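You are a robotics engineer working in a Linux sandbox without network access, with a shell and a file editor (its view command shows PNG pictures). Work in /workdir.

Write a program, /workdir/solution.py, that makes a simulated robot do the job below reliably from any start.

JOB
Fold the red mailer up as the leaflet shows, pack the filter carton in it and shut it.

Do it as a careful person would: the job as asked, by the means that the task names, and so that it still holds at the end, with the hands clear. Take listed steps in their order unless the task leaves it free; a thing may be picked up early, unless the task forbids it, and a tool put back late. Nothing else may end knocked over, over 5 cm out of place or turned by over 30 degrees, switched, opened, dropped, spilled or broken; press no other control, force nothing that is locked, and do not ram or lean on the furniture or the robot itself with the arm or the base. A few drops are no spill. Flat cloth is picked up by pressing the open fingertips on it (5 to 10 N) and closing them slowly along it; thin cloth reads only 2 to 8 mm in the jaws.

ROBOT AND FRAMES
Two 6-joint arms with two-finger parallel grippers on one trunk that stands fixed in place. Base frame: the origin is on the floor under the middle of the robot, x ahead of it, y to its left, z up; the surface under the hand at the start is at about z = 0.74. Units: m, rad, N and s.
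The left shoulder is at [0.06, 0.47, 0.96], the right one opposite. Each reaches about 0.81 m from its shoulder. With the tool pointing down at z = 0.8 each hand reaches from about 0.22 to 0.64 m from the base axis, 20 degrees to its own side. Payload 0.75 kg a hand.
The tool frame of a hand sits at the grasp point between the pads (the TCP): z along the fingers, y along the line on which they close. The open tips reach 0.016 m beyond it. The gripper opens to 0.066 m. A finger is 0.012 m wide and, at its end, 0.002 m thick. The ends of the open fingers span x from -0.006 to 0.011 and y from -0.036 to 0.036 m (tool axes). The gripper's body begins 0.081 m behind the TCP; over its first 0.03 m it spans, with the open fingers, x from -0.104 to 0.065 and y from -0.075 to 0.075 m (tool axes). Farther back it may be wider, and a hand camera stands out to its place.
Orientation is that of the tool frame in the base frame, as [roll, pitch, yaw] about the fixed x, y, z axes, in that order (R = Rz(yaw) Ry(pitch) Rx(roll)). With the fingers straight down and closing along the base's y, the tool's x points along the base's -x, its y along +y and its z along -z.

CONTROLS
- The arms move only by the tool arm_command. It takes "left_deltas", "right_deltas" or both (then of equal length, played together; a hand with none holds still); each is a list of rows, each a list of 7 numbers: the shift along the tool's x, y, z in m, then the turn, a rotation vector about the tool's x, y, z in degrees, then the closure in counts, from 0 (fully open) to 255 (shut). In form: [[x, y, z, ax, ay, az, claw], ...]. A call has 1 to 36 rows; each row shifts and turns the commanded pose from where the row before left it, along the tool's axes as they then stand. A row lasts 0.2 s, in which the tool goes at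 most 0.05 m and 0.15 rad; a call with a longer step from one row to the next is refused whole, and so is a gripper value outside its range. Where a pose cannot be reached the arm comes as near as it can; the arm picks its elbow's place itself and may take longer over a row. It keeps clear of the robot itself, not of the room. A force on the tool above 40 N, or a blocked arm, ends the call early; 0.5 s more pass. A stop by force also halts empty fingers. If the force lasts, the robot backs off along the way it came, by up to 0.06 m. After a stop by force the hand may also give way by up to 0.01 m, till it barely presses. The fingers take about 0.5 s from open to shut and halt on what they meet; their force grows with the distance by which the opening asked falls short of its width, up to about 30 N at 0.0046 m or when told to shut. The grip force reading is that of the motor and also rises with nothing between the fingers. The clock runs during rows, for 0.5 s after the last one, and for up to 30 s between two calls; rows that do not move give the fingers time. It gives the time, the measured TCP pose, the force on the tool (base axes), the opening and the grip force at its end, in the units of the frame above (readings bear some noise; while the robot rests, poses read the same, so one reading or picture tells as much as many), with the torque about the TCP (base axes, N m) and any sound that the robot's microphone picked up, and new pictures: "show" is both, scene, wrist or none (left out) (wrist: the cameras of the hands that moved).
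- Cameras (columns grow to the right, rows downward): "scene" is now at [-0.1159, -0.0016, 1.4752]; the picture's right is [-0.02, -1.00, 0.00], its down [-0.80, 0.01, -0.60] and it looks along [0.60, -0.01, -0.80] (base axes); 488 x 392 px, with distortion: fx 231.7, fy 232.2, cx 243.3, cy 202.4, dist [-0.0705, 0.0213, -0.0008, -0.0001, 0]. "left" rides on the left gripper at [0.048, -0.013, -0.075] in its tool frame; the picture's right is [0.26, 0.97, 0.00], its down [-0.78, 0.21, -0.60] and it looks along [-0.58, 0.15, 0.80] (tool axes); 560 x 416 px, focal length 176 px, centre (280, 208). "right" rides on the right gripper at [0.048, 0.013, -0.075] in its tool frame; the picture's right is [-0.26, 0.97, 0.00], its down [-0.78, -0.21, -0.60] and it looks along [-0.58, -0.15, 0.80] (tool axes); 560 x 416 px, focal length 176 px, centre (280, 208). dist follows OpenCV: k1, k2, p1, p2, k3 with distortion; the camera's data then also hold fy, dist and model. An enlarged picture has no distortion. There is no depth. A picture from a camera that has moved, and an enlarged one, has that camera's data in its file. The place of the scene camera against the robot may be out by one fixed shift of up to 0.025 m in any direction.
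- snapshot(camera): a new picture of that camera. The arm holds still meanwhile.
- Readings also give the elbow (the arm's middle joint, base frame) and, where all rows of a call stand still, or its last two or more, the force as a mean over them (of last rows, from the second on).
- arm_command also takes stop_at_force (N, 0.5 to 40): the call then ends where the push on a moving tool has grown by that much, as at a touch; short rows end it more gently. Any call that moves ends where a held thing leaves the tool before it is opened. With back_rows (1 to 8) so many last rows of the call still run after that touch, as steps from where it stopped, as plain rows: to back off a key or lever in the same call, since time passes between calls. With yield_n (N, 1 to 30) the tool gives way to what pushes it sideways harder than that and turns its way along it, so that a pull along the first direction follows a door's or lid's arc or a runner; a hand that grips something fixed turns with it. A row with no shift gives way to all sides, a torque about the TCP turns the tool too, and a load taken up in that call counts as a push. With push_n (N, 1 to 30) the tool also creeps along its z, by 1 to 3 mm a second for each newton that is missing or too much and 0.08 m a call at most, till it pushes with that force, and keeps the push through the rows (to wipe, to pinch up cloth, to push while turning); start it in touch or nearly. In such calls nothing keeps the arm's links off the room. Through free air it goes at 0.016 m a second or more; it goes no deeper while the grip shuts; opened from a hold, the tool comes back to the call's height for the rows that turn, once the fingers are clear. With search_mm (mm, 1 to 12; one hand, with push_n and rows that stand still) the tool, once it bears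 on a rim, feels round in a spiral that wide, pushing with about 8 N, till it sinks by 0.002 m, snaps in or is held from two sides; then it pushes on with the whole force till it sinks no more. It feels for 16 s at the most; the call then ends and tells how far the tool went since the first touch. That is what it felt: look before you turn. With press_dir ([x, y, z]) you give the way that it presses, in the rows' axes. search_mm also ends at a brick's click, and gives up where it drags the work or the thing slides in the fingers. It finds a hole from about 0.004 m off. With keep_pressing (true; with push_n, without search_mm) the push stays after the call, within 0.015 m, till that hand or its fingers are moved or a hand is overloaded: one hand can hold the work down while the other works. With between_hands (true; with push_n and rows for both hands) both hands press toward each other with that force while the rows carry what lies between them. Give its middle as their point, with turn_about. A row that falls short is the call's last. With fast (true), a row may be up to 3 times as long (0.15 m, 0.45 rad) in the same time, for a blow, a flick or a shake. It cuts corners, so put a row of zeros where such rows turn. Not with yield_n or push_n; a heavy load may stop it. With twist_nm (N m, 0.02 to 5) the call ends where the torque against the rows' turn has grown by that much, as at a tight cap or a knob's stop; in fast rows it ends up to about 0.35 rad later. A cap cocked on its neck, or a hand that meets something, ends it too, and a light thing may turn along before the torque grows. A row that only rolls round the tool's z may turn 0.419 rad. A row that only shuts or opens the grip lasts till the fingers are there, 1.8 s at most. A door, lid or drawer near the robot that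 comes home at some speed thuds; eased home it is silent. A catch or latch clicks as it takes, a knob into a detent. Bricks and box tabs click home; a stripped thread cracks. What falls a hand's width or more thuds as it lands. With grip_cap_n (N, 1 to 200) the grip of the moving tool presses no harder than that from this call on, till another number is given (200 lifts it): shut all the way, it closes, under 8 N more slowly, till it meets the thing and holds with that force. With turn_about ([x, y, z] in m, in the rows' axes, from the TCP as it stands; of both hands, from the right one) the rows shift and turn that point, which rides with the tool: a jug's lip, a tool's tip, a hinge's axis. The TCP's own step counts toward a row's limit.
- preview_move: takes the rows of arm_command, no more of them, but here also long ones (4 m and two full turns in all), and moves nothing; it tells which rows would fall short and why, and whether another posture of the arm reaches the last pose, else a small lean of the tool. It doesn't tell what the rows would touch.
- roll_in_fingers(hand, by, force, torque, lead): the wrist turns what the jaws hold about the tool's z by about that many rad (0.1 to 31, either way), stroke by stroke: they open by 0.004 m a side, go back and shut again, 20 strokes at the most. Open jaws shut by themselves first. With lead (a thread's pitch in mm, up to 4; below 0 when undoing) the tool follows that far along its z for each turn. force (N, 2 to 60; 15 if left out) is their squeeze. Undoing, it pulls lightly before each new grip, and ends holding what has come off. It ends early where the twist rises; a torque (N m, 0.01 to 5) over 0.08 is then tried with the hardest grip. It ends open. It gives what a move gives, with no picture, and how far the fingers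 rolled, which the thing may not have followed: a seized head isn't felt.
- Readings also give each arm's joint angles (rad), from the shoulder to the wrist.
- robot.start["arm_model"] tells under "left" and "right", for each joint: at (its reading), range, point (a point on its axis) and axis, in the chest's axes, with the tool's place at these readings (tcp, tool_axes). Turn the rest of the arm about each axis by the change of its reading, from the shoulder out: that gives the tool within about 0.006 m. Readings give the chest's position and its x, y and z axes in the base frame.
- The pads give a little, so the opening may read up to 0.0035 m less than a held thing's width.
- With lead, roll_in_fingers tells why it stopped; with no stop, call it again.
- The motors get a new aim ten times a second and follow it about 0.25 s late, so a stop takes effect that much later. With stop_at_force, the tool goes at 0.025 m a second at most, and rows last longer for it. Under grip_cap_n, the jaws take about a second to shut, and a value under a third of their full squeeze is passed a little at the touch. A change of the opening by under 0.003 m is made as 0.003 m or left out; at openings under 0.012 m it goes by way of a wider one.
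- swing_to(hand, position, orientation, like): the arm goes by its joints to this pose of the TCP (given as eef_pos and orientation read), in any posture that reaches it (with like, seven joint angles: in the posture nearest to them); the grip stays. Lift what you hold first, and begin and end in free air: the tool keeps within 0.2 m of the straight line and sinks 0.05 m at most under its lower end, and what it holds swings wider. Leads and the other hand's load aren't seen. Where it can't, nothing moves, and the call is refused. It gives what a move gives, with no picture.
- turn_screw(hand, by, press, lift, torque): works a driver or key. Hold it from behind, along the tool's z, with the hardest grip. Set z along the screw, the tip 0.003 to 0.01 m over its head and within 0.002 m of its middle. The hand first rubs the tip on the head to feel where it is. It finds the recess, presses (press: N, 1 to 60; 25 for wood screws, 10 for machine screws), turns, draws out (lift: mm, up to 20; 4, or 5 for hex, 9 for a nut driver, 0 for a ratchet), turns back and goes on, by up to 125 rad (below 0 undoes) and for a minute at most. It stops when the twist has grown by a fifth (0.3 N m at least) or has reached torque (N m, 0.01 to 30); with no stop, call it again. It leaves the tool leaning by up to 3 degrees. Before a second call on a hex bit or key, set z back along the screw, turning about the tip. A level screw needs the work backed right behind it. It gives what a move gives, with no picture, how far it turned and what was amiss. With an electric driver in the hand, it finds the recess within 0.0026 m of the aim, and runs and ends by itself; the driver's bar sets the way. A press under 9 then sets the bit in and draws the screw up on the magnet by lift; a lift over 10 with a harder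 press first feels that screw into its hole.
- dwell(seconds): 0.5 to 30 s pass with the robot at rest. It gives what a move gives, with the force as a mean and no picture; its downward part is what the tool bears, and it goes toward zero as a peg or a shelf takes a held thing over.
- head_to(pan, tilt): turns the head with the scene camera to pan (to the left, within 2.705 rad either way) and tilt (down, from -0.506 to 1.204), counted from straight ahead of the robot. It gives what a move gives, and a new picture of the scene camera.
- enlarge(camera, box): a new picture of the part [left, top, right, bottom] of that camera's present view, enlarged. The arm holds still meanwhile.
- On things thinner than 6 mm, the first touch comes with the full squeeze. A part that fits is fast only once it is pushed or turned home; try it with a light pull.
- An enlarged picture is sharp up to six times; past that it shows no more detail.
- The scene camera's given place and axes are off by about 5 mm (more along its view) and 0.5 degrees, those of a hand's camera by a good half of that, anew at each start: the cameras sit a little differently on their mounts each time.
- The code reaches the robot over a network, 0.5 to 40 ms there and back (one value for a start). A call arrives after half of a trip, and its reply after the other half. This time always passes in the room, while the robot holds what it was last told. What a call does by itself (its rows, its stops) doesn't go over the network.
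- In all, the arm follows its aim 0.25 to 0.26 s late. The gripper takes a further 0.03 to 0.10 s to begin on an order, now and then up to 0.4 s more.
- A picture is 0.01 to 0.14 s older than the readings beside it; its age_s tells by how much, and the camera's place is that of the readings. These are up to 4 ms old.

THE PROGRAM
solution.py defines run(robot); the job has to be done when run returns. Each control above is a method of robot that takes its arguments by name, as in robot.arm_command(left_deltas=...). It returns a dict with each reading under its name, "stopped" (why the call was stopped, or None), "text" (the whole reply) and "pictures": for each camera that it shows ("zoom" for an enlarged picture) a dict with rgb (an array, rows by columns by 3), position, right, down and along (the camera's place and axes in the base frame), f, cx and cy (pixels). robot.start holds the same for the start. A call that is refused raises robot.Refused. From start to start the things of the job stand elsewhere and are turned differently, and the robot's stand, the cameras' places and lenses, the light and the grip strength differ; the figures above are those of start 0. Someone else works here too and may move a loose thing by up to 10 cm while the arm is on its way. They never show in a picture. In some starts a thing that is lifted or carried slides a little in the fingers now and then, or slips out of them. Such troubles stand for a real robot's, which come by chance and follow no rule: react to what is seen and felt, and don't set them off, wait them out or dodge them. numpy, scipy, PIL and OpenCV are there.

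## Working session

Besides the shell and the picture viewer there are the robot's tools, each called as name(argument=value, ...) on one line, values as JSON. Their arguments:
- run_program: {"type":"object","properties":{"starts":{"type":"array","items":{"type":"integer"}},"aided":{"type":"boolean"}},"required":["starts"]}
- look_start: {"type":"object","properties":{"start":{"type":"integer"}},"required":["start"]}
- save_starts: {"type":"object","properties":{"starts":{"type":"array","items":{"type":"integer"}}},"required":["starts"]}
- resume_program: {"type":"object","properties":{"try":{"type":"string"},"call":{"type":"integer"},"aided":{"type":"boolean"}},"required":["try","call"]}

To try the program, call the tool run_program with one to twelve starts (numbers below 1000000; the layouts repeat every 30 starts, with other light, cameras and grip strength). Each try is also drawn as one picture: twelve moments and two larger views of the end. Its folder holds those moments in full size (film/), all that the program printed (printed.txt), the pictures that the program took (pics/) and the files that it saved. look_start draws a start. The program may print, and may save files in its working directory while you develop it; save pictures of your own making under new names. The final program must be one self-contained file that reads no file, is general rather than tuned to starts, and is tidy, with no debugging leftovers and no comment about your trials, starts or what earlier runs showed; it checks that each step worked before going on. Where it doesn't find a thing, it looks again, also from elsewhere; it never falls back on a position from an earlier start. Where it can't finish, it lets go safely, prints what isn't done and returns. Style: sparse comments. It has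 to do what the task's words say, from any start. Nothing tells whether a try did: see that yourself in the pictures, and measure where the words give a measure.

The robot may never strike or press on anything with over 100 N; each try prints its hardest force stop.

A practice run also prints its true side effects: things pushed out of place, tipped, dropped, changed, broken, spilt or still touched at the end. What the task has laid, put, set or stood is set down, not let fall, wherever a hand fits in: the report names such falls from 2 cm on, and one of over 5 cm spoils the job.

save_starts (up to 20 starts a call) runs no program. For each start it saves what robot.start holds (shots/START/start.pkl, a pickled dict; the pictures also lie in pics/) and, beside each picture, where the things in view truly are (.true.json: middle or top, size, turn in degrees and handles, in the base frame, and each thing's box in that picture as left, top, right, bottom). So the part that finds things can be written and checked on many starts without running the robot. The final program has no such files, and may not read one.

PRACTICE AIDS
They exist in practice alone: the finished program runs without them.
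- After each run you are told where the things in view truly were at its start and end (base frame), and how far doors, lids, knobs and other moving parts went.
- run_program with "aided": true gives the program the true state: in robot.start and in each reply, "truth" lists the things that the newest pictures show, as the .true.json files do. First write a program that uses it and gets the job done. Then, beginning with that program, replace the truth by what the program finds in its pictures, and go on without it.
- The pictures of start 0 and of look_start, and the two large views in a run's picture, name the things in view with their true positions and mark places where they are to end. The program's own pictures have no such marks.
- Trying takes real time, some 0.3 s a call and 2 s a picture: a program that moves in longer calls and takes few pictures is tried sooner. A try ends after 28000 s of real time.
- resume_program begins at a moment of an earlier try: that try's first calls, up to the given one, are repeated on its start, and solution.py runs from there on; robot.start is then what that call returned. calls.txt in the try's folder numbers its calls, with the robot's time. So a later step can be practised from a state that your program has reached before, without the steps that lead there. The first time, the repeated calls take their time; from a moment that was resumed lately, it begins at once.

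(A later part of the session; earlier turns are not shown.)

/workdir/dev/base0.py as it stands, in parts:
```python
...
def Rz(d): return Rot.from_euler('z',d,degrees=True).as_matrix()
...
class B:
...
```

run_program(starts=[11,4], aided=true)

```text
start 11: the program ran to its end; ended at 121 s after 54 calls; force stops 0; side effects: none; picture: runs/006_start11/film.png
truly, at the start (base frame, m): red mailer middle [0.344, -0.007, 0.741], turned -95.0 degrees; filter carton middle [0.462, -0.269, 0.754], turned 82.0 degrees; red mailer inside top [0.348, -0.007, 0.743], turned -95.0 degrees; red mailer left outer wall middle [0.354, 0.108, 0.741], turned to -0.0 degrees (shut 90.0, open 0.0); red mailer left wall top middle [0.356, 0.138, 0.741], turned to -0.0 degrees (shut 90.0, open 0.0); red mailer left front ear middle [0.277, 0.107, 0.741], turned to -0.0 degrees (shut 90.0, open 0.0); red mailer left inner wall middle [0.359, 0.167, 0.741], turned to -0.0 degrees (shut 90.0, open 0.0); red mailer left back ear middle [0.429, 0.094, 0.741], turned to 0.0 degrees (shut 90.0, open 0.0); red mailer front wall middle [0.266, 0.0, 0.741], turned to 0.0 degrees (shut 90.0, open 0.0); red mailer back wall middle [0.422, -0.013, 0.741], turned to -0.0 degrees (shut 90.0, open 0.0); red mailer right inner wall middle [0.329, -0.18, 0.741], turned to -0.0 degrees (shut 90.0, open 0.0); red mailer left lid wing middle [0.507, 0.076, 0.741], turned to 0.0 degrees (shut 90.0, open 0.0); red mailer right wall top middle [0.331, -0.151, 0.741], turned to -0.0 degrees (shut 90.0, open 0.0); red mailer lid middle [0.498, -0.02, 0.741], turned to -0.0 degrees (shut 90.0, open 0.0); red mailer right back ear middle [0.411, -0.12, 0.741], turned to 0.0 degrees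 (shut 90.0, open 0.0); red mailer right outer wall middle [0.334, -0.121, 0.741], turned to -0.0 degrees (shut 90.0, open 0.0)
truly, at the end (base frame, m): red mailer middle [0.344, -0.007, 0.741], turned -95.0 degrees; filter carton middle [0.462, -0.269, 0.754], turned 82.0 degrees; red mailer inside top [0.348, -0.007, 0.743], turned -95.0 degrees; hair towel middle [0.326, 0.476, 0.763], its own corners [[0.306, 0.467, 0.745], [0.432, 0.379, 0.748], [0.417, 0.56, 0.745], [0.215, 0.612, 0.745]], 33% lying open; red mailer right inner wall middle [0.329, -0.18, 0.741], turned to -0.0 degrees (shut 90.0, open 0.0); red mailer left inner wall middle [0.359, 0.167, 0.741], turned to -0.0 degrees (shut 90.0, open 0.0); red mailer right wall top middle [0.331, -0.151, 0.741], turned to -0.0 degrees (shut 90.0, open 0.0); red mailer left wall top middle [0.356, 0.138, 0.741], turned to -0.0 degrees (shut 90.0, open 0.0); red mailer right outer wall middle [0.334, -0.121, 0.741], turned to -0.0 degrees (shut 90.0, open 0.0); red mailer right front ear middle [0.258, -0.107, 0.741], turned to -0.0 degrees (shut 90.0, open 0.0); red mailer left front ear middle [0.277, 0.107, 0.741], turned to -0.0 degrees (shut 90.0, open 0.0); red mailer left outer wall middle [0.354, 0.108, 0.741], turned to -0.0 degrees (shut 90.0, open 0.0); red mailer right back ear middle [0.411, -0.12, 0.741], turned to 0.0 degrees (shut 90.0, open 0.0); red mailer left back ear middle [0.429, 0.094, 0.741], turned to 0.0 degrees (shut 90.0, open 0.0); red mailer right lid wing middle [0.49, -0.116, 0.741], turned to 0.0 degrees (shut 90.0, open 0.0); red mailer left lid wing middle [0.507, 0.076, 0.741], turned to 0.0 degrees (shut 90.0, open 0.0)
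truly, parts that move: red mailer left outer wall turns from 90 (shut) to 0 (open) degrees: -0 at the start, -0 to -0 on the way, -0 at the end; red mailer left wall top turns from 90 (shut) to 0 (open) degrees: -0 at the start, -0 to -0 on the way, -0 at the end; red mailer left front ear turns from 90 (shut) to 0 (open) degrees: -0 at the start, -0 to -0 on the way, -0 at the end; red mailer left inner wall turns from 90 (shut) to 0 (open) degrees: -0 at the start, -0 to -0 on the way, -0 at the end; red mailer left back ear turns from 90 (shut) to 0 (open) degrees: 0 at the start, 0 to 0 on the way, 0 at the end; red mailer front wall turns from 90 (shut) to 0 (open) degrees: 0 at the start, 0 to 0 on the way, 0 at the end; red mailer back wall turns from 90 (shut) to 0 (open) degrees: -0 at the start, -0 to -0 on the way, -0 at the end; red mailer right inner wall turns from 90 (shut) to 0 (open) degrees: -0 at the start, -0 to -0 on the way, -0 at the end
ight t=66.8 p [ 0.3914 -0.005   0.8527] err [ 3.5 -2.5 -1.1] rot [-0.4 -0.2 -0.1] F [-5.7, -9.5, 0.2] w 0.0661
 right t=71.5 p [ 0.397  -0.0874  0.8191] err [ -0.1  -1.8 -14. ] rot [-1.9  0.5 -0.4] F [3.7, 6.2, -2.3] w 0.0661
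 right t=74.3 p [ 0.4395 -0.0156  0.8318] err [ 0.3  0.4 -0.1] rot [-0.5 -0.4  0.2] F [-7.4, -8.4, 0.0] w 0.0661
 right t=75.8 p [ 0.4365 -0.043   0.8159] err [ -0.9  -2.5 -21.5] rot [-1.8  1.2  0.2] F [6.3, 9.0, -1.3] w 0.0661
 right t=78.7 p [ 0.3013 -0.0538  0.826 ] err [  0.9  -2.  -12.3] rot [-1.   0.5  0.1] F [3.2, 3.3, -3.0] w 0.0661
 right t=80.5 p [ 0.424  -0.1285  0.9141] err [-1.3  0.3  1.7] rot [ 0.1 -0.5  0.4] F [-5.3, -4.0, -0.4] w 0.0661
 right t=84.4 p [ 0.3719 -0.0443  0.8834] err [ 2.1 -2.4  1.6] rot [-0.4 -0.3 -0.5] F [-1.8, -2.0, 0.9] w 0.0661
 right t=86.7 p [ 0.3331 -0.0103  0.9053] err [ 5.  -2.3  1.1] rot [-0.3 -0.6 -0.5] F [-3.0, -4.6, 0.4] w 0.0661
 right t=89.4 p [ 0.3746 -0.0548  0.867 ] err [  0.6   0.2 -11.7] rot [-1.3  0.7  0.5] F [3.1, 5.9, -0.9] w 0.0661
 right t=91.8 p [ 0.4473 -0.0623  0.8601] err [3.  1.3 2.8] rot [ 0.1 -0.9  0.3] F [-5.5, -5.1, -2.2] w 0.0661
 right t=93.3 p [ 0.3937 -0.0615  0.8184] err [  1.5  -1.9 -14.9] rot [-1.6  0.8 -0.1] F [5.5, 7.3, -1.4] w 0.0661
 right t=94.4 p [ 0.3965 -0.0335  0.8925] err [ 2.7 -2.   1.7] rot [-0.1 -0.2 -0.7] F [-4.9, -6.5, 0.0] w 0.0661
 right t=96.2 p [0.3618 0.0297 0.9166] err [ 4.8 -0.9 -0.3] rot [-0.3 -0.4 -0.4] F [2.6, 2.9, 2.0] w 0.0661
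 right t=98.5 p [ 0.4515 -0.1355  0.9035] err [  1.4  -0.5 -14.7] rot [-1.2  1.1 -0.1] F [7.4, 3.4, -1.3] w 0.0661
 right t=100.2 p [ 0.3944 -0.002   0.8405] err [ 3.9 -1.9  1.5] rot [-0.1 -0.5  0.2] F [-6.3, -8.7, 0.2] w 0.0661
 right t=101.6 p [ 0.457  -0.0397  0.8384] err [ -0.7  -2.3 -18.6] rot [-1.6  1.1  0.2] F [5.8, 5.5, -1.1] w 0.0661
 right t=103.4 p [ 0.332  -0.1672  0.9081] err [ 0.4  0.1 -8.5] rot [-0.7  0.7  0.4] F [5.1, 2.1, -0.8] w 0.0661
 right t=108.5 p [ 0.3157 -0.087   0.8383] err [5.1 0.3 4.8] rot [ 0.  -0.8 -0.3] F [0.0, -0.6, 1.9] w 0.0661
 right t=112.0 p [ 0.3122 -0.0085  0.8685] err [ 3.8 -2.2  0.7] rot [-0.7 -0.8  0.3] F [-3.8, -6.1, 0.3] w 0.0661
 right t=115.1 p [ 0.3814 -0.0778  0.8429] err [ 1.3 -0.1  1.1] rot [-0.3 -0.5  0.7] F [-3.5, -5.4, 0.7] w 0.0661
 right t=116.3 p [ 0.4075 -0.0331  0.8586] err [ -8.8 -18.1  -3.9] rot [-1.5 -9.4 -0.3] F [-4.1, -4.7, 0.5] w 0.0661
 right t=118.0 p [ 0.4066 -0.0506  0.8132] err [ -7.7 -24.4 -24.6] rot [-3.3 -7.5 -0.6] F [5.3, 7.7, -1.3] w 0.0661

start 4: the program ran to its end; ended at 122 s after 54 calls; force stops 0; side effects: none; picture: runs/006_start4/film.png
truly, at the start (base frame, m): red mailer middle [0.347, 0.029, 0.741], turned -82.0 degrees; filter carton middle [0.44, -0.258, 0.754], turned 113.0 degrees; red mailer inside top [0.351, 0.029, 0.743], turned -82.0 degrees; red mailer left outer wall middle [0.332, 0.143, 0.741], turned to -0.0 degrees (shut 90.0, open 0.0); red mailer right inner wall middle [0.37, -0.144, 0.741], turned to -0.0 degrees (shut 90.0, open 0.0); red mailer left wall top middle [0.328, 0.172, 0.741], turned to -0.0 degrees (shut 90.0, open 0.0); red mailer right wall top middle [0.366, -0.115, 0.741], turned to -0.0 degrees (shut 90.0, open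 0.0); red mailer left front ear middle [0.257, 0.125, 0.741], turned to -0.0 degrees (shut 90.0, open 0.0); red mailer left back ear middle [0.409, 0.145, 0.741], turned to 0.0 degrees (shut 90.0, open 0.0); red mailer left inner wall middle [0.324, 0.201, 0.741], turned to -0.0 degrees (shut 90.0, open 0.0); red mailer right outer wall middle [0.362, -0.085, 0.741], turned to -0.0 degrees (shut 90.0, open 0.0); red mailer front wall middle [0.27, 0.018, 0.741], turned to 0.0 degrees (shut 90.0, open 0.0); red mailer back wall middle [0.424, 0.039, 0.741], turned to -0.0 degrees (shut 90.0, open 0.0); red mailer right front ear middle [0.285, -0.088, 0.741], turned to -0.0 degrees (shut 90.0, open 0.0); red mailer right back ear middle [0.437, -0.068, 0.741], turned to 0.0 degrees (shut 90.0, open 0.0); red mailer left lid wing middle [0.488, 0.144, 0.741], turned to 0.0 degrees (shut 90.0, open 0.0)
truly, at the end (base frame, m): red mailer middle [0.347, 0.029, 0.741], turned -82.0 degrees; filter carton middle [0.44, -0.258, 0.754], turned 113.0 degrees; red mailer inside top [0.351, 0.029, 0.743], turned -82.0 degrees; red mailer left inner wall middle [0.324, 0.201, 0.741], turned to -0.0 degrees (shut 90.0, open 0.0); red mailer left wall top middle [0.328, 0.172, 0.741], turned to -0.0 degrees (shut 90.0, open 0.0); red mailer left front ear middle [0.257, 0.125, 0.741], turned to -0.0 degrees (shut 90.0, open 0.0); red mailer left outer wall middle [0.332, 0.143, 0.741], turned to -0.0 degrees (shut 90.0, open 0.0); red mailer right inner wall middle [0.37, -0.144, 0.741], turned to -0.0 degrees (shut 90.0, open 0.0); red mailer right wall top middle [0.366, -0.115, 0.741], turned to -0.0 degrees (shut 90.0, open 0.0); red mailer left back ear middle [0.409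, 0.145, 0.741], turned to 0.0 degrees (shut 90.0, open 0.0); red mailer right front ear middle [0.285, -0.088, 0.741], turned to -0.0 degrees (shut 90.0, open 0.0); red mailer right outer wall middle [0.362, -0.085, 0.741], turned to -0.0 degrees (shut 90.0, open 0.0); red mailer front wall middle [0.27, 0.018, 0.741], turned to 0.0 degrees (shut 90.0, open 0.0); hair towel middle [0.426, 0.526, 0.763], its own corners [[0.406, 0.517, 0.745], [0.532, 0.429, 0.748], [0.517, 0.61, 0.745], [0.315, 0.662, 0.745]], 33% lying open; red mailer right back ear middle [0.437, -0.068, 0.741], turned to 0.0 degrees (shut 90.0, open 0.0); red mailer left lid wing middle [0.488, 0.144, 0.741], turned to 0.0 degrees (shut 90.0, open 0.0)
truly, parts that move: red mailer left outer wall turns from 90 (shut) to 0 (open) degrees: -0 at the start, -0 to -0 on the way, -0 at the end; red mailer right inner wall turns from 90 (shut) to 0 (open) degrees: -0 at the start, -0 to -0 on the way, -0 at the end; red mailer left wall top turns from 90 (shut) to 0 (open) degrees: -0 at the start, -0 to -0 on the way, -0 at the end; red mailer right wall top turns from 90 (shut) to 0 (open) degrees: -0 at the start, -0 to -0 on the way, -0 at the end; red mailer left front ear turns from 90 (shut) to 0 (open) degrees: -0 at the start, -0 to -0 on the way, -0 at the end; red mailer left back ear turns from 90 (shut) to 0 (open) degrees: 0 at the start, 0 to 0 on the way, 0 at the end; red mailer left inner wall turns from 90 (shut) to 0 (open) degrees: -0 at the start, -0 to -0 on the way, -0 at the end; red mailer right outer wall turns from 90 (shut) to 0 (open) degrees: -0 at the start, -0 to -0 on the way, -0 at the end
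p [ 0.301  -0.0531  0.8413] err [ 0.6 -1.3  3. ] rot [-0.2 -0.4  0.1] F [-2.4, -3.3, 1.3] w 0.0661
 right t=76.3 p [0.4141 0.0397 0.8465] err [-1.8 -4.6  1.5] rot [ 0.2  0.7 -2.4] F [-5.6, -6.2, 0.4] w 0.0661
 right t=78.4 p [ 0.3629 -0.0461  0.8673] err [ -6.9  -4.2 -14.5] rot [-1.5  1.8 -2.4] F [5.8, 6.5, 0.0] w 0.0661
 right t=80.0 p [0.286  0.0449 0.8424] err [-2.4  1.3  5.2] rot [ 0.1  0.3 -2.1] F [-0.6, -2.0, 1.9] w 0.0661
 right t=82.1 p [ 0.3217 -0.0091  0.906 ] err [-6.4 -1.1  1.8] rot [ 0.1  0.3 -2.2] F [-4.6, -6.7, -1.0] w 0.0661
 right t=84.9 p [ 0.3656 -0.0564  0.8709] err [-8.4 -1.4 -7.8] rot [-0.6  1.  -1.8] F [1.8, 3.7, -1.8] w 0.0661
 right t=86.2 p [ 0.3867 -0.0353  0.8931] err [-7.1 -3.8  2.3] rot [ 0.3  0.4 -1.6] F [-5.4, -7.4, -1.2] w 0.0661
 right t=87.8 p [0.3536 0.0262 0.9191] err [-3.4 -4.4  2.2] rot [-0.2  0.7 -2.6] F [-5.1, -9.3, -1.7] w 0.0661
 right t=90.1 p [ 0.4386 -0.1395  0.9043] err [-11.5  -4.5 -13.9] rot [-0.7  2.  -2.2] F [5.7, 3.0, -0.9] w 0.0661
 right t=91.9 p [ 0.3858 -0.0032  0.8412] err [-4.7 -3.1  2.2] rot [ 0.   0.6 -2.1] F [-5.1, -8.6, -0.4] w 0.0661
 right t=93.2 p [ 0.4478 -0.0447  0.8373] err [ -9.9  -7.3 -19.7] rot [-1.6  2.1 -2.2] F [7.6, 6.6, -0.9] w 0.0661
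 right t=95.0 p [ 0.3197 -0.1676  0.9117] err [-11.9  -0.3  -4.9] rot [-0.4  1.6 -1.8] F [4.8, 2.3, -1.0] w 0.0661
 right t=98.5 p [ 0.3129 -0.0217  0.8815] err [-6.1 -4.4  2.7] rot [ 0.   0.9 -2.7] F [-1.1, -4.0, 0.4] w 0.0661
 right t=101.1 p [ 0.3997 -0.0186  0.8784] err [-7.8 -4.6  2.2] rot [ 0.1  0.3 -1.8] F [-4.4, -4.3, 0.3] w 0.0661
 right t=103.0 p [ 0.304  -0.0083  0.8712] err [-4.4 -2.   3.4] rot [ 0.2  0.3 -2.5] F [-2.1, -5.7, -0.4] w 0.0661
 right t=105.4 p [ 0.376  -0.0146  0.8664] err [-40.3   0.4   3.9] rot [ 5.4 -5.8 26.4] F [-2.0, -1.0, 0.5] w 0.0661
 right t=106.2 p [ 0.3752 -0.0152  0.8634] err [-83.4 -65.  -41. ] rot [ -53.4   -2.1 -164.6] F [2.4, 1.4, 0.7] w 0.0661
 right t=106.9 p [ 0.3747 -0.0155  0.8648] err [-19.7  10.   15.5] rot [ -6.   -4.1 -10.8] F [-3.6, -3.4, 0.3] w 0.0661
 right t=109.3 p [0.2959 0.061  0.9006] err [ 3.5 22.6 -4.5] rot [-6.2  0.3 -5.3] F [-2.1, -2.9, -0.1] w 0.0661
 right t=112.8 p [ 0.3664 -0.052   0.8407] err [-11.3   7.2  -7.9] rot [-7.3  1.1 -5.6] F [1.9, 4.0, -1.7] w 0.0661
 right t=115.3 p [ 0.333  -0.0578  0.8575] err [-11.7  12.4  -5.6] rot [-7.3  1.2 -5.7] F [2.1, 2.2, -2.1] w 0.0661
 right t=117.5 p [ 0.341  -0.0489  0.8439] err [-9.3 10.4 -2.3] rot [-6.9  1.  -5.5] F [3.4, 3.7, -1.1] w 0.0661
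```

```bash
cd /workdir; ls runs/*/log.pkl
```

```text
runs/005_start11/log.pkl
runs/006_start11/log.pkl
runs/006_start4/log.pkl
```

```bash
cd /workdir; cat > dev/rect.py <<'E'
import pickle,numpy as np,cv2
exec(open('dev/base0.py').read())
am,m,data,log=pickle.load(open('runs/006_start4/log.pkl','rb'))
seen=set()
for l,c in log:
    for ln in l['text'].split('\n'):
        k=ln.split(':')[0]
        if k not in l and k[:25] not in seen: seen.add(k[:25]); print(ln[:400])
Rb=Rz(m['yaw']); c=np.array(m['centre']); c[2]=0.7425
S=4
xs,ys=np.meshgrid(np.arange(-215*S,215*S)/S,np.arange(265*S,-120*S,-1)/S)
P=c+(np.stack([xs,ys,0*xs],-1)/1000)@Rb.T
out=np.zeros(xs.shape+(3,),np.uint8)
for h,p,l in [data[5]]+data[:5]:
    d=P-p['position'];z=d@p['along'];u=p['cx']+p['f']*(d@p['right'])/z;v=p['cy']+p['f']*(d@p['down'])/z
    im=cv2.remap(p['rgb'],u.astype('f4'),v.astype('f4'),cv2.INTER_CUBIC); ok=(u>2)&(u<485)&(v>2)&(v<389)
    out[ok]=im[ok]
cv2.imwrite('pics/rect.png',out[...,::-1])
E
python3 dev/rect.py
```

```text
(no output)
```

View /workdir/pics/rect.png

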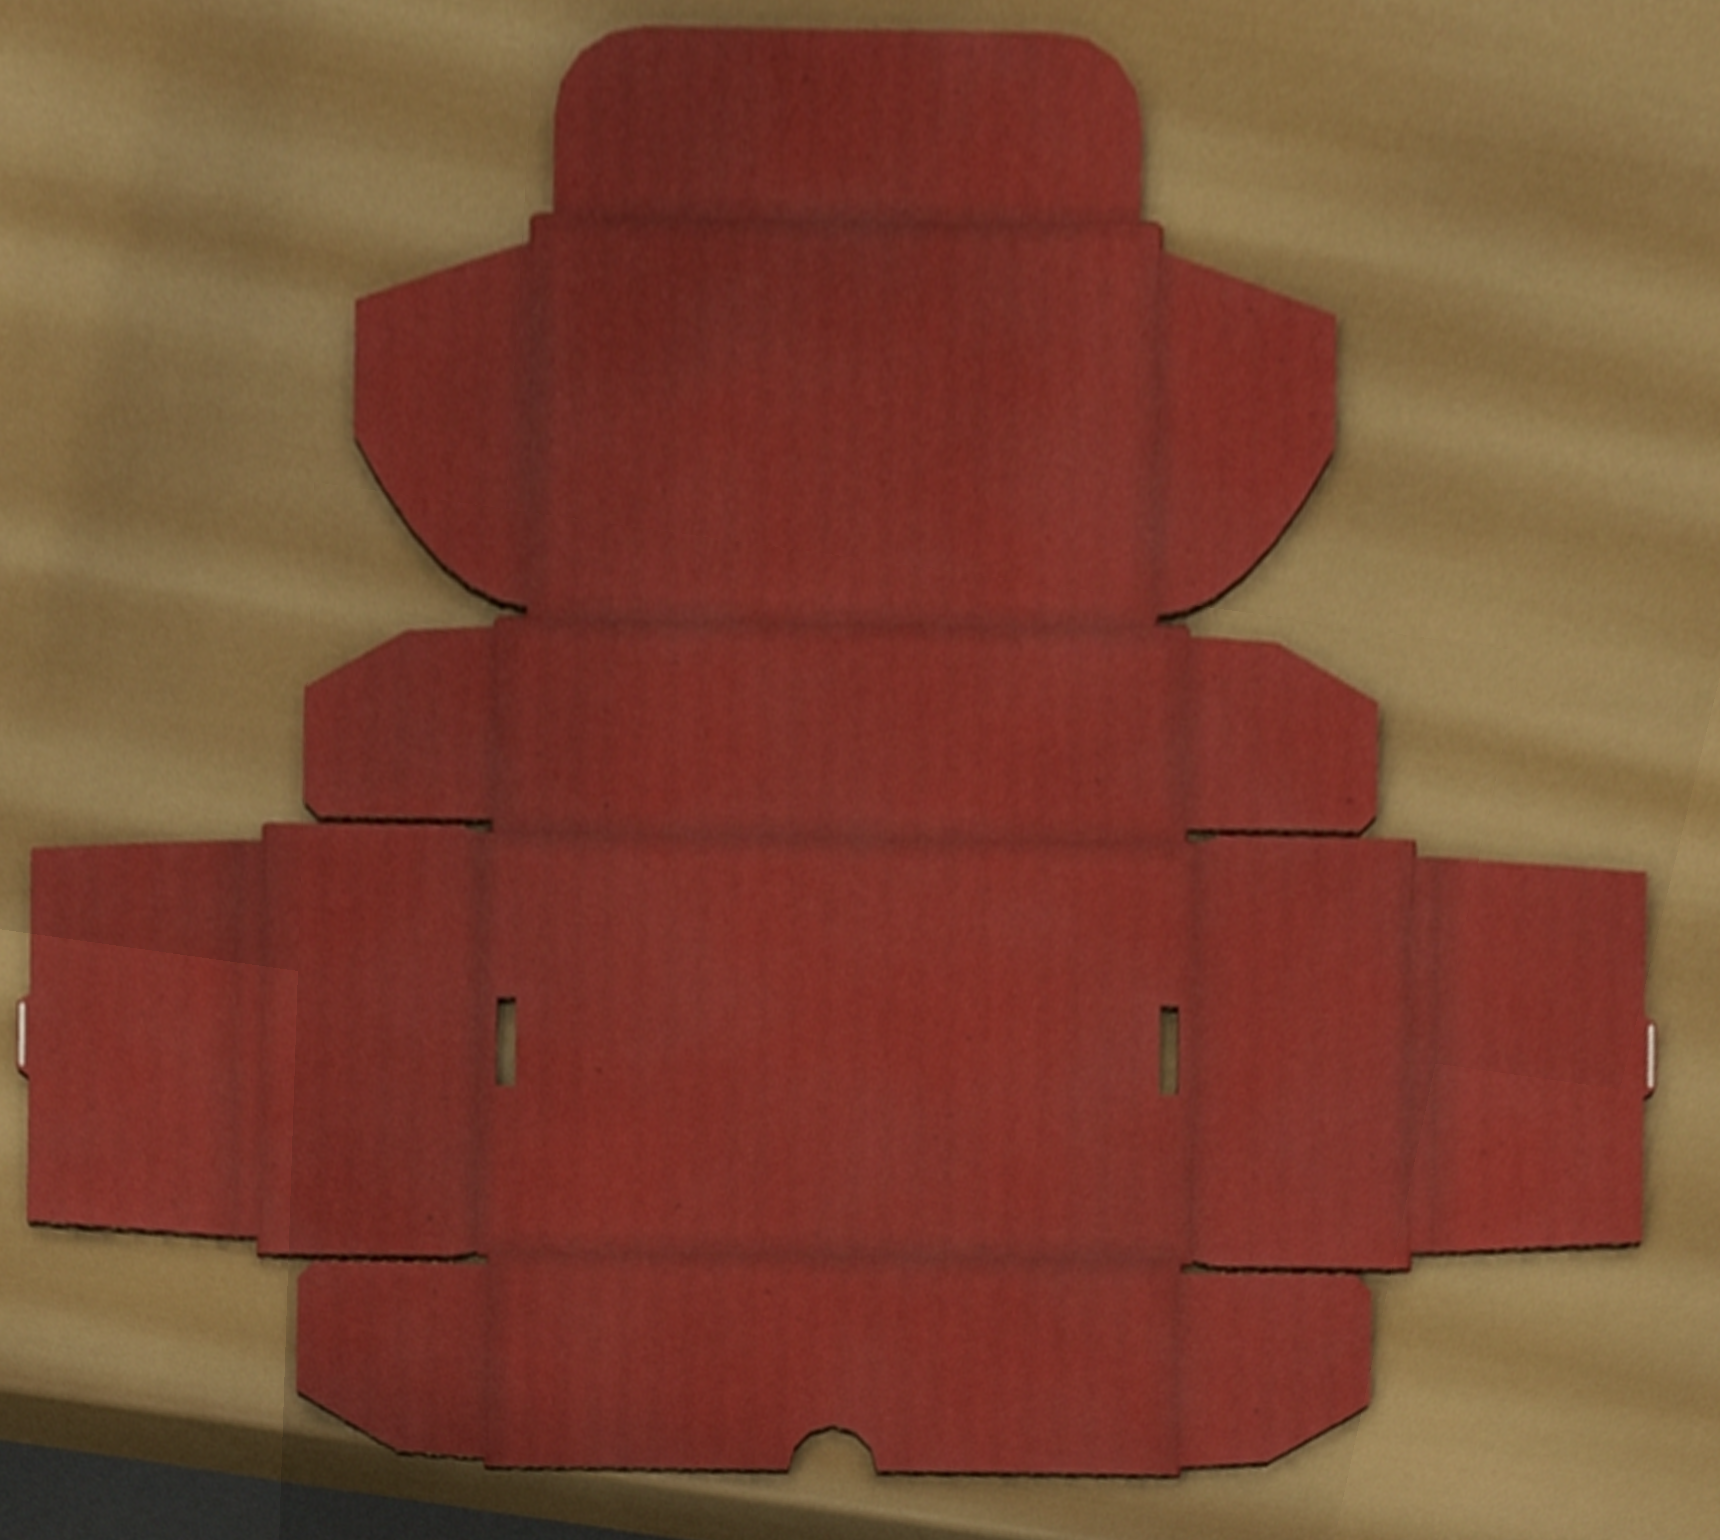

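```bash
cd /workdir; cat > dev/poly.py <<'E'
import numpy as np
c=np.array([837.5,1046.]);a=np.radians(0.80);s=4.052
def T(p):
    d=(np.array(p)-c)/s; return np.array([d[0]*np.cos(a)+d[1]*np.sin(a), d[0]*np.sin(a)-d[1]*np.cos(a)])
L=[(645,27),(607,33),(578,55),(560,85),(555,120),(554,213),(533,214),(530,242),(357,300),(355,436),(395,505),(440,562),(485,595),(526,607),(495,618),(493,627),(407,632),(305,688),(304,803),(318,817),(492,820),(264,824),(263,840),(31,849),(29,995),(18,1001),(17,1068),(28,1219),(257,1236),(257,1252),(310,1262),(298,1277),(297,1390),(400,1450),(485,1457),(485,1466),(788,1469),(795,1445),(497,1002),(516,1085)]
R=[(1050,33),(1085,38),(1117,60),(1135,92),(1142,130),(1141,222),(1161,224),(1163,251),(1337,317),(1335,452),(1293,520),(1248,575),(1200,605),(1158,615),(1189,627),(1189,638),(1279,644),(1378,702),(1377,817),(1360,830),(1186,829),(1415,841),(1415,857),(1646,872),(1645,1018),(1656,1024),(1655,1090),(1641,1242),(1411,1251),(1410,1268),(1358,1276),(1372,1291),(1370,1405),(1268,1462),(1180,1466),(1180,1474),(877,1470),(872,1446),(1179,1011),(1160,1094)]
for l,r in zip(L,R):
    l,r=T(l),T(r); print(np.round((np.abs(l)+np.abs(r))/2*np.sign(r),1),end=' ')
E
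python3 dev/poly.py
```

```text
[ 50.  250.8] [ 59.  249.4] [ 66.5 244. ] [ 71.  236.3] [ 72.4 227.3] [ 72.4 204.5] [ 77.5 204.1] [ 78.1 197.3] [120.9 182. ] [120.9 148.6] [110.8 131.7] [ 99.7 117.9] [ 88.2 110.1] [ 78.  107.4] [ 85.6 104.5] [ 85.9 102.1] [107.6 100.7] [132.4  86.6] [132.4  58.2] [128.6  54.9] [85.6 54.7] [142.   52.7] [142.2  48.7] [199.3  45.8] [199.4   9.7] [202.1   8.3] [202.1  -8.1] [199.1 -45.5] [142.4 -48.7] [142.3 -52.8] [129.3 -55. ] [132.5 -58.7] [132.4 -86.8] [ 107.1 -101.2] [  85.8 -102.5] [  85.8 -104.6] [  11.  -104.5] [  9.5 -98.6] [84.2  9.7] [ 79.5 -10.7] 
```

```bash
cd /workdir; cat > dev/cal.py <<'E'
import pickle,numpy as np,cv2,sys
from scipy import ndimage as ndi
exec(open('dev/base0.py').read())
HALF=[(0,250.8),(50,250.8),(59,249.4),(66.5,244),(71,236.3),(72.4,227.3),(72.4,204.3),(77.7,204.3),(77.7,197.4),(120.9,182),(120.9,148.6),(110.8,131.7),(99.7,117.9),(88.2,110.1),(78,107.4),None,(85.6,102.3),(107.4,101),(132.4,86.7),(132.4,58.4),None,(142.2,48.7),(199.3,45.7),(199.3,12),None,(199.3,-12),(199.3,-45.7),(142.2,-48.7),None,(132.4,-58.4),(132.4,-86.7),(107.4,-101),(85.6,-102.3),(85.6,-104.5),(11,-104.5)]
pts=[];nrm=[]
for sg in(1,-1):
    for a,b in zip(HALF,HALF[1:]):
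        if a and b:
            a=np.array(a);b=np.array(b);L=np.linalg.norm(b-a);n=max(1,int(L/3));t=(b-a)/L
            for s in (np.arange(n)+.5)/n:
                p=a+(b-a)*s; pts.append([sg*p[0],p[1],0]); nrm.append([-sg*t[1],t[0],0])
pts=np.array(pts)/1000;nrm=np.array(nrm)
def fitcam(pic,P,N,p,R,fixed=False):
    im=pic['rgb'].astype('f4'); red=cv2.GaussianBlur(im[...,0]-1.25*im[...,1],(0,0),0.7); lum=cv2.GaussianBlur(im[...,0],(0,0),0.7)
    f,c=pic['f'],np.array([pic['cx'],pic['cy']])
    for rad in(30,30,20,20,12,12,8,5,3,3,3):
        X=(P-p)@R; u=c+f*X[:,:2]/X[:,2:]; X2=(P+N*1e-3-p)@R; T=np.cross(N,[0,0,1.]); X3=(P+T*1e-3-p)@R
        t=f*X3[:,:2]/X3[:,2:]+c-u; n=np.stack([t[:,1],-t[:,0]],1); n/=np.linalg.norm(n,axis=1)[:,None]; n*=np.sign(((c+f*X2[:,:2]/X2[:,2:]-u)*n).sum(1))[:,None]
        s=np.arange(-rad-3,rad+3.01,.5); q=u[:,None]+s[None,:,None]*n[:,None]
        v=ndi.map_coordinates(red,[q[...,1],q[...,0]],order=1,cval=np.nan); l=ndi.map_coordinates(lum,[q[...,1],q[...,0]],order=1,cval=np.nan)
        g=np.nan_to_num(v[:,5:-7]-v[:,7:-5]); 
        g=g*(np.nan_to_num(l[:,12:])>0.7*np.nan_to_num(l[:,:-12]))
        k=np.clip(g.argmax(1),1,g.shape[1]-2); i=np.arange(len(k)); a,b_,cc=g[i,k-1],g[i,k],g[i,k+1]
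        d=s[k+6]+0.5*np.clip(0.5*(a-cc)/np.minimum(a-2*b_+cc,-1e-6),-1,1)
        ok=(b_>8)&(X[:,2]>0.02)
        Jp=np.zeros((len(X),3)); Jp[:,:2]=f*n/X[:,2:]; Jp[:,2]=-f*(n*X[:,:2]).sum(1)/X[:,2]**2
        J=np.hstack([-Jp,np.cross(Jp,X)])[ok]; d=d[ok]; x=np.zeros(6)
        for it in range(6):
            w=1/(1+((d-J@x)/(rad/6))**2); x=np.linalg.solve(J.T@(J*w[:,None])+np.diag([1e3]*3+[1e1]*3),J.T@(w*d))
        p=p+R@x[:3]; R=R@Rot.from_rotvec(x[3:]).as_matrix()
    r=d-J@x; inl=abs(r)<1
    return p,R,inl.sum(),np.sqrt(np.mean(r[inl]**2)),u
if __name__=='__main__':
  for run in sys.argv[1:]:
    am,m,data,log=pickle.load(open(run+'/log.pkl','rb'))
    Rb=Rz(m['yaw']); c=np.array(m['centre']); c[2]=0.7427
    P=c+pts@Rb.T;N=nrm@Rb.T; out=[]
    for h,pic,(l,cmd) in data:
        R0=np.column_stack([pic['right'],pic['down'],pic['along']]); R0=Rot.from_matrix(R0).as_matrix()
        p,R,n,rms,u=fitcam(pic,P,N,np.array(pic['position']),R0)
        if h=='scene': print(h,n,'%.2f'%rms,np.round((p-pic['position'])*1000,1),np.round(np.degrees(Rot.from_matrix(R@R0.T).as_rotvec()),2)); continue
        tp=np.array(l[h+'_eef_pos']);tR=Rot.from_euler('xyz',l[h+'_orientation']).as_matrix()
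        dR=R@R0.T; tcp=p+dR@(tp-pic['position'])
        if run==sys.argv[1]: print(h,n,'%.2f'%rms,'tcp',np.round((tcp-tp)*1000,1),'rot',np.round(np.degrees(Rot.from_matrix(dR).as_rotvec()),1),'tool',np.round(np.degrees(tR.T@Rot.from_matrix(dR).as_rotvec()),1),np.round(l[h+'_joint angles'],1)[[0,1,3,4,5,6]])
        out.append(dict(h=h,n=n,rms=rms,p=p,R=R,p0=np.array(pic['position']),R0=R0,l=l,cmd=cmd[h]))
    pickle.dump((am,out),open(run+'/cal.pkl','wb'))
E
python3 dev/cal.py runs/006_start11 runs/006_start4
```

```text
scene 163 0.38 [ 18.1   6.1 -14.4] [-0.67  0.85 -0.02]
scene 155 0.41 [ 17.5   6.2 -14.8] [-0.66  0.81 -0.  ]
scene 207 0.26 [ 13.4  10.6 -20.1] [-0.9   0.41 -0.15]
scene 198 0.25 [ 14.4   4.9 -19.2] [-0.6   0.47  0.01]
scene 197 0.35 [ 16.4   7.  -16.8] [-0.73  0.68 -0.03]
scene 428 0.20 [ 16.6   6.2 -15.9] [-0.68  0.72 -0.03]
left 246 0.20 tcp [  3.  -15.9   7.4] rot [-1.9 -3.4  1.4] tool [-3.8  1.6  0.5] [ 0.7  1.2  0.3  0.5  1.7 -1.7]
left 345 0.27 tcp [ 3.8 -5.1 -3.5] rot [ 0.2 -1.8  1.1] tool [-1.6 -1.4  0.3] [ 0.9  0.1  2.3  1.   0.3 -0.7]
left 170 0.15 tcp [ -0.2 -10.9  -7.6] rot [-0.7 -1.7  1.2] tool [-2.  -0.6 -0.8] [ 0.9  1.   0.6  0.3  1.6 -0.8]
left 262 0.21 tcp [ 1.3 -4.2 -4.5] rot [-1.  -2.1 -0. ] tool [ 1.2 -2.  -0.3] [ 1.1  0.5  1.3 -0.2  1.3  1.2]
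left 258 0.22 tcp [ 0.  -4.5 -4.2] rot [-0.8 -1.8  0.2] tool [ 1.5 -1.2  0.2] [0.9 0.4 1.7 0.  0.7 1.4]
left 277 0.17 tcp [ 2.1 -4.9 -5.2] rot [-0.8 -2.5  1.2] tool [ 0.9 -2.6 -0.9] [0.9 1.1 0.2 0.2 1.8 0.9]
left 226 0.23 tcp [-0.9 -2.1 -6.8] rot [-0.3 -2.3  0.8] tool [ 1.4 -1.9 -0.6] [0.9 1.  0.5 0.1 1.6 1.4]
left 337 0.22 tcp [ -0.2  -1.7 -10.1] rot [ 1.9 -1.1  0.8] tool [-2.2 -0.9  0. ] [ 0.7  0.4  2.2  1.5  0.6 -0.8]
left 337 0.26 tcp [ -6.2   0.3 -11.2] rot [ 2.   0.8 -0.2] tool [-2.1  0.3  0.3] [ 1.1  0.3  2.2  3.   0.3 -1.6]
left 334 0.24 tcp [ -0.1  -1.7 -10.4] rot [ 1.8 -1.2  0.9] tool [-1.6 -1.7 -0.1] [ 0.7  0.4  2.   1.3  0.7 -0.3]
left 296 0.26 tcp [ 0.9 -4.7 -3.2] rot [ 0.8 -1.3  0.8] tool [-1.5  0.9  0.4] [ 0.8  0.2  2.2  1.5  0.2 -2.2]
left 350 0.21 tcp [ 1.3 -4.  -9.3] rot [ 0.4 -2.   1. ] tool [-0.9 -2.1 -0.2] [0.8 0.5 1.6 0.6 1.  0.1]
left 313 0.18 tcp [ -0.8 -12.6  -4.2] rot [-1.9 -1.2 -0.5] tool [-2.  -1.1 -0.2] [ 1.2  0.6  1.5 -0.4  1.1 -0.7]
left 154 0.17 tcp [-3.2 -9.2 -3.3] rot [-0.4 -1.2  0.6] tool [-0.6  1.2  0.1] [ 0.9  0.5  1.7  0.7  0.6 -2.6]
left 236 0.19 tcp [-0.6 -9.  -6.3] rot [-0.3 -1.7  1. ] tool [-1.9  0.6 -0.3] [ 0.7  0.7  1.4  0.5  1.1 -1.6]
left 343 0.21 tcp [ -0.2 -10.9  -4.7] rot [-1.4 -1.7  0.2] tool [-2.2  0.1 -0.4] [ 0.9  0.7  1.2 -0.1  1.2 -1.3]
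left 182 0.16 tcp [-4.2 -9.4 -5.5] rot [-0.5 -1.3  0.6] tool [-0.5  1.4 -0.2] [ 0.9  0.6  1.4  0.3  1.1 -2.4]
left 311 0.22 tcp [ 0.3 -4.1 -9.1] rot [ 1.7 -1.3  0.8] tool [-2.3  0.1 -0.1] [ 0.6  0.4  2.1  1.2  0.9 -1.2]
left 326 0.16 tcp [ 1.4 -5.5 -9.7] rot [-0.3 -2.5  0.8] tool [-1.6 -1.9 -1. ] [ 0.8  0.9  0.7  0.1  1.8 -0.2]
left 184 0.18 tcp [ -2.5 -11.3  -6.2] rot [-1.1 -1.6  0.2] tool [-1.7  0.8 -0.3] [ 1.   0.9  1.  -0.1  1.3 -1.6]
left 332 0.17 tcp [ -1.3 -12.   -4.8] rot [-1.8 -1.3 -0.6] tool [-2.2 -0.1 -0.2] [ 1.1  0.5  1.4 -0.4  1.2 -1.2]
left 335 0.23 tcp [ -0.7  -4.7 -10.1] rot [ 2.1 -1.1  1. ] tool [-2.5 -0.5 -0.4] [ 0.3  0.7  1.7  1.   1.1 -0.9]
right 225 0.23 tcp [ 3.5 -8.   1.6] rot [-1.4  1.8 -3.4] tool [2.8 0.7 2.9] [ 1.   1.   0.7 -0.2  1.5  1.7]
right 294 0.25 tcp [  5.3 -10.8  -1. ] rot [-0.8  1.9 -4.2] tool [-2.6  1.1  3.8] [ 0.9  0.6  1.6 -0.4  0.8 -0.9]
right 163 0.28 tcp [ 1.2 -9.1  0.9] rot [-1.1  2.2 -3.1] tool [-1.   2.4  3. ] [ 0.9  1.   0.7 -0.1  1.4  0. ]
right 162 0.23 tcp [ 2.  -7.4  1.5] rot [-1.2  2.1 -3.5] tool [0.4 2.9 3. ] [ 0.9  1.   0.7 -0.2  1.4  0.5]
right 278 0.20 tcp [4.7 0.8 6.4] rot [ 1.5  4.2 -1.3] tool [-0.5  2.7  3.7] [0.8 0.5 2.  1.3 0.6 0.2]
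right 274 0.21 tcp [ 2.4 -4.5  3.2] rot [-0.1  3.9 -1.8] tool [2.  1.8 3.3] [0.6 0.4 1.5 0.5 1.1 1.2]
right 266 0.24 tcp [ 2.5 -8.8  2.3] rot [-1.2  2.7 -3. ] tool [-2.1  1.8  3.2] [ 0.9  0.7  1.1  0.1  1.3 -0.4]
right 217 0.18 tcp [ 4.6 -9.7  2.7] rot [-1.7  2.8 -2.8] tool [-3.  -0.7  3. ] [ 1.   0.7  1.   0.1  1.4 -1.3]
right 241 0.24 tcp [ 2.8 -9.6  0.3] rot [-1.   1.8 -3.9] tool [-0.9  2.6  3.4] [ 1.   0.6  1.3 -0.2  1.2  0.1]
right 221 0.22 tcp [ -7.  -16.6 -12.1] rot [-4.   5.  -2.3] tool [2.8 5.4 3.1] [0.8 1.1 0.3 0.1 1.8 0.7]
right 165 0.19 tcp [ 7.5 -1.2  9.8] rot [-0.   1.3 -3.5] tool [-0.8  1.4  3.4] [ 0.9  0.8  1.1 -0.1  1.3  0.4]
right 254 0.24 tcp [ 2.  -7.3  1.9] rot [-1.5  2.1 -3.3] tool [-0.5  2.9  3.1] [ 0.9  0.8  0.9 -0.1  1.5  0.2]
right 261 0.28 tcp [ 3.1 -9.9  1.5] rot [-1.3  2.3 -3.2] tool [-1.7  2.4  2.9] [ 1.1  0.9  0.5 -0.1  1.6 -0.2]
right 324 0.20 tcp [ 1.5 -4.8  5.9] rot [-0.3  3.7 -1.4] tool [-1.7  2.1  3. ] [ 0.5  0.6  1.2  0.6  1.4 -0.2]
right 227 0.24 tcp [ 2.4 -7.7  1.9] rot [-1.6  2.2 -3.3] tool [0.1 2.8 3.1] [ 1.   1.   0.7 -0.   1.5  0.4]
right 211 0.25 tcp [ 1.1 -7.6  2.3] rot [-1.   3.3 -2.3] tool [-0.9  2.5  3.2] [0.7 0.9 0.8 0.3 1.3 0.1]
right 397 0.21 tcp [ 1.4 -0.7  4.7] rot [ 1.1  4.  -1.4] tool [-1.2  2.3  3.5] [ 0.6  0.1  2.1  0.9  0.7 -0.1]
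right 210 0.21 tcp [ 5.1 -9.2 -0.4] rot [-1.4  2.8 -3.6] tool [-2.1 -1.9  3.8] [ 1.   0.4  1.8 -0.   0.7 -2. ]
right 261 0.26 tcp [ 4.2 -9.9  1.5] rot [-1.4  2.2 -3.5] tool [-1.3  2.4  3.3] [ 1.1  0.6  1.3 -0.1  1.2 -0.1]
right 155 0.20 tcp [ 3.1 -7.1  1.6] rot [-1.5  1.7 -3.7] tool [2.6 1.2 3.3] [ 1.   0.7  1.2 -0.2  1.3  1.5]
right 204 0.19 tcp [ -3.2 -15.3  -7.5] rot [-3.7  3.7 -2.6] tool [4.5 2.3 2.9] [0.9 1.2 0.3 0.1 1.9 1.3]
right 164 0.21 tcp [ 3.1 -8.8  0.6] rot [-1.1  1.2 -4.2] tool [2.1 2.1 3.4] [ 1.   0.9  1.1 -0.4  1.3  1.1]
scene 127 0.37 [ 9.4 -9.4 -4.1] [-0.22  0.47  0.76]
scene 142 0.42 [ 7.6 -5.4 -5.9] [-0.39  0.32  0.6 ]
scene 171 0.25 [  3.   -8.4 -10.3] [-0.22 -0.07  0.66]
scene 167 0.26 [  4.6 -10.3  -9.4] [-0.09  0.02  0.7 ]
scene 150 0.38 [ 6.4 -7.7 -8.7] [-0.24  0.14  0.63]
scene 417 0.24 [ 6.7 -7.8 -7. ] [-0.27  0.22  0.64]
```

```bash
cd /workdir; cat > dev/kin0.py <<'E'
import pickle,numpy as np
from scipy.optimize import least_squares
exec(open('dev/base0.py').read())
def rot(a,t): return Rot.from_rotvec(np.array(a,float)*t).as_matrix()
class K:
    def __init__(s,m,chest=[0,0,0.96]):
        i=[0,1,3,4,5,6]; s.at=np.array(m['at'])[i]; s.pt=np.array(m['point'])[i]+chest; s.ax=np.array(m['axis'])[i]; s.ax/=np.linalg.norm(s.ax,axis=1)[:,None]
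        s.tcp=np.array(m['tcp'])+chest; s.R=Rot.from_matrix(np.array(m['tool_axes']).T).as_matrix()
    def fk(s,q):
        R=np.eye(3);t=np.zeros(3);P=[];A=[];Rs=[]
        for j in range(6):
            P.append(R@s.pt[j]+t);A.append(R@s.ax[j]); r=rot(s.ax[j],q[j]-s.at[j]); t=t+R@(s.pt[j]-r@s.pt[j]); R=R@r
        return R@s.tcp+t,R@s.R,np.array(P),np.array(A)
    def ik(s,p,R,q):
        q=np.array(q,float)
        for i in range(10):
            p0,R0,P,A=s.fk(q); J=np.vstack([np.cross(A,p-P).T,A.T*0.2]); e=np.r_[p-p0,0.2*Rot.from_matrix(R@R0.T).as_rotvec()]
            q+=np.linalg.solve(J.T@J+1e-6*np.eye(6),J.T@e)
        return q
if __name__=='__main__':
  for run in('runs/006_start11','runs/006_start4'):
    am,out=pickle.load(open(run+'/cal.pkl','rb'))
    for h in('left','right'):
        k=K(am[h]); D=[o for o in out if o['h']==h]
        p,R,P,A=k.fk(np.zeros(6))
        if run[-1]=='4': print(h,'zero',p,'\n',np.round(P,4).tolist(),np.round(A,3).tolist(),np.round(R,3).tolist())
        Q=np.array([o['l'][h+'_joint angles'] for o in D])[:,[0,1,3,4,5,6]]
        e=np.array([k.fk(q)[0]-o['l'][h+'_eef_pos'] for q,o in zip(Q,D)]); print(h,'fk err',np.round(e.mean(0)*1e3,1),np.round(e.std(0)*1e3,1))
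        def grav(q):
            p,R,P,A=k.fk(q); g=np.array([0,0,-9.8])
            ms=[(1,0.8,P[1]+0.68*(P[2]-P[1])),(2,0.32,P[2]+0.5*(P[3]-P[2])),(3,0.41,P[3]+0.5*(P[4]-P[3])),(4,0.11,P[4]+0.045*R[:,2]),(5,0.65,p+R@[-0.012,0,-0.105])]
            return np.array([sum(A[j]@np.cross(c-P[j],m*g) for i,m,c in ms if i>=j) for j in range(6)])
        G=np.array([grav(q) for q in Q])
        def res(x,mode):
            r=[]
            for q,g,o in zip(Q,G,D):
                dq=x[:6]+(x[12:18]*g if mode>0 else 0)+(x[18:24]*np.tanh(g/0.03) if mode>1 else 0)
                p0,R0,_,_=k.fk(q);p1,R1,_,_=k.fk(q+dq)
                tp=np.array(o['l'][h+'_eef_pos']);tR=Rot.from_euler('xyz',o['l'][h+'_orientation']).as_matrix()
                dR=R1@R0.T; tR2=dR@tR; tp2=tp+p1-p0
                cp=tp2+tR2@(tR.T@(o['p0']-tp)+x[6:9]); cR=tR2@Rot.from_rotvec(x[9:12]).as_matrix()@tR.T@o['R0']
                if mode>2: B=Rot.from_rotvec(x[27:30]).as_matrix(); cp=B@(cp-[.35,0,.74])+[.35,0,.74]+x[24:27]; cR=B@cR
                rv=Rot.from_matrix(o['R']@cR.T).as_rotvec()
                r.append(np.r_[(o['p']-cp+np.cross(rv,tp-o['p0']))*1e3,np.degrees(rv)*3])
            return np.r_[np.ravel(r),x*5]
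        for mode in range(4):
            f=least_squares(res,np.zeros(30),args=(mode,),loss='soft_l1'); r=f.fun[:-30].reshape(-1,6)
            print(mode,'rms',np.round(np.sqrt((r**2).mean(0))/[1,1,1,3,3,3],2),'med',np.round(np.median(np.linalg.norm(r[:,:3],axis=1)),2))
            if mode>1: print('   off',np.round(np.degrees(f.x[:6]),2),'cam',np.round(f.x[6:9]*1e3,1),np.round(np.degrees(f.x[9:12]),2),'c',np.round(np.degrees(f.x[12:18]),2),'bl',np.round(np.degrees(f.x[18:24]),2),np.round(f.x[24:27]*1e3,1),np.round(np.degrees(f.x[27:]),2))
E
python3 dev/kin0.py
```

```text
left fk err [-0.   0.  -0.1] [0.3 0.3 0.3]
0 rms [1.41 1.09 2.8  0.42 0.53 0.14] med 1.07
1 rms [1.32 1.06 2.86 0.46 0.49 0.14] med 0.79
2 rms [1.31 1.04 2.86 0.44 0.49 0.14] med 0.83
   off [ 0.93 -0.16 -0.01 -1.11 -2.05  1.67] cam [-2.2  2.7  6.7] [-0.19 -0.5   0.11] c [-0.   -0.    0.18  0.38 -0.46  0.01] bl [-0.   -0.16 -0.01  0.02  0.11 -0.04] [0. 0. 0.] [0. 0. 0.]
3 rms [1.27 0.88 2.81 0.38 0.44 0.08] med 0.49
   off [-0.04 -0.05 -0.05 -1.07 -1.93  0.47] cam [-2.6  2.4  5.6] [-0.18 -0.39 -0.46] c [ 0.   -0.02  0.09 -0.01 -0.39  1.69] bl [ 0.   -0.05 -0.05  0.01  0.06 -0.07] [-8.5 -3.5 -2.1] [ 0.21  0.12 -0.32]
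right fk err [-0.   0.   0.1] [0.3 0.3 0.3]
0 rms [2.47 2.58 4.42 0.76 0.73 0.09] med 1.66
1 rms [2.36 2.49 4.54 0.75 0.64 0.09] med 1.23
2 rms [2.37 2.45 4.54 0.74 0.65 0.1 ] med 1.2
   off [-1.21  0.77 -0.36  1.06  3.22  1.8 ] cam [ 0.8  1.1 -4. ] [-0.03 -0.04 -0.01] c [ 0.   -0.04 -0.29 -0.96 -1.69  1.24] bl [ 0.    0.77 -0.36  0.06 -0.04  0.08] [0. 0. 0.] [0. 0. 0.]
3 rms [2.5  2.64 4.45 0.66 0.63 0.09] med 0.73
   off [-0.02 -0.29 -0.13  0.92  3.14  0.67] cam [ 0.7  2.4 -3.4] [ 0.02 -0.09  1.84] c [ 0.    0.03 -0.18 -1.32  1.76  0.46] bl [-0.   -0.29 -0.13  0.07 -0.25  0.01] [ 8.1 -5.7 -9.2] [-0.41  0.68 -0.48]
left zero [0.1194 0.47   1.7597] 
 [[0.06, 0.47, 0.912], [0.06, 0.47, 0.96], [0.1195, 0.47, 1.26], [0.1195, 0.47, 1.46], [0.1195, 0.47, 1.56], [0.1195, 0.47, 1.6647]] [[0.0, 0.0, -1.0], [0.0, 1.0, 0.0], [0.0, 1.0, 0.0], [0.0, -0.0, -1.0], [0.0, 1.0, -0.0], [0.0, -0.0, -1.0]] [[1.0, 0.001, -0.001], [-0.001, 1.0, 0.0], [0.001, -0.0, 1.0]]
left fk err [-0.  0. -0.] [0.3 0.2 0.3]
0 rms [1.15 1.38 0.71 0.17 0.26 0.13] med 1.42
1 rms [1.08 1.3  0.59 0.21 0.17 0.15] med 1.39
2 rms [1.09 1.27 0.58 0.23 0.16 0.16] med 1.36
   off [ 1.55 -0.53  0.48 -2.67 -0.95  0.47] cam [0.2 0.9 2.7] [ 0.27 -0.23  0.07] c [-0.    0.07 -0.23  1.68  0.65 -0.8 ] bl [-0.   -0.53  0.48 -0.12 -0.02 -0.06] [0. 0. 0.] [0. 0. 0.]
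3 rms [0.25 0.38 0.39 0.09 0.08 0.08] med 0.49
   off [ 0.24 -0.46 -0.09 -3.09 -1.11 -0.22] cam [-0.4  1.3  0.6] [ 0.18 -0.09  0.31] c [-0.   -0.    0.06  0.17 -0.09  2.95] bl [ 0.   -0.46 -0.09 -0.    0.01 -0.16] [-14.1  -5.5  -6. ] [ 0.15  0.93 -0.25]
right zero [ 0.1193 -0.47    1.7598] 
 [[0.06, -0.47, 0.9119], [0.06, -0.47, 0.96], [0.1195, -0.47, 1.26], [0.1194, -0.47, 1.46], [0.1194, -0.47, 1.56], [0.1194, -0.47, 1.6648]] [[0.0, 0.0, 1.0], [0.0, 1.0, 0.0], [0.0, 1.0, -0.0], [-0.0, 0.0, 1.0], [-0.0, 1.0, -0.0], [-0.0, -0.0, 1.0]] [[1.0, -0.001, -0.001], [0.001, 1.0, -0.0], [0.001, 0.0, 1.0]]
right fk err [-0.1  0.   0. ] [0.4 0.3 0.4]
0 rms [0.42 0.58 0.6  0.13 0.11 0.09] med 0.83
1 rms [0.45 0.54 0.59 0.14 0.1  0.09] med 0.78
2 rms [0.44 0.5  0.58 0.14 0.1  0.09] med 0.75
   off [ 0.99  0.29 -0.24 -2.44 -0.2   1.74] cam [0.7 4.4 0.1] [ 0.16 -0.11  1.67] c [-0.    0.01 -0.04 -0.78  0.43  0.18] bl [ 0.    0.29 -0.24  0.1  -0.   -0.01] [0. 0. 0.] [0. 0. 0.]
3 rms [0.3  0.32 0.3  0.08 0.07 0.06] med 0.49
   off [-0.16  0.09 -0.12 -2.18 -0.09  1.59] cam [0.4 4.2 0.2] [-0.01 -0.08  2.06] c [ 0.    0.02 -0.06 -0.4   0.06  0.54] bl [ 0.    0.09 -0.12  0.06  0.    0.02] [-8.3  5.  -2.1] [-0.32 -0.35  1.41]
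```

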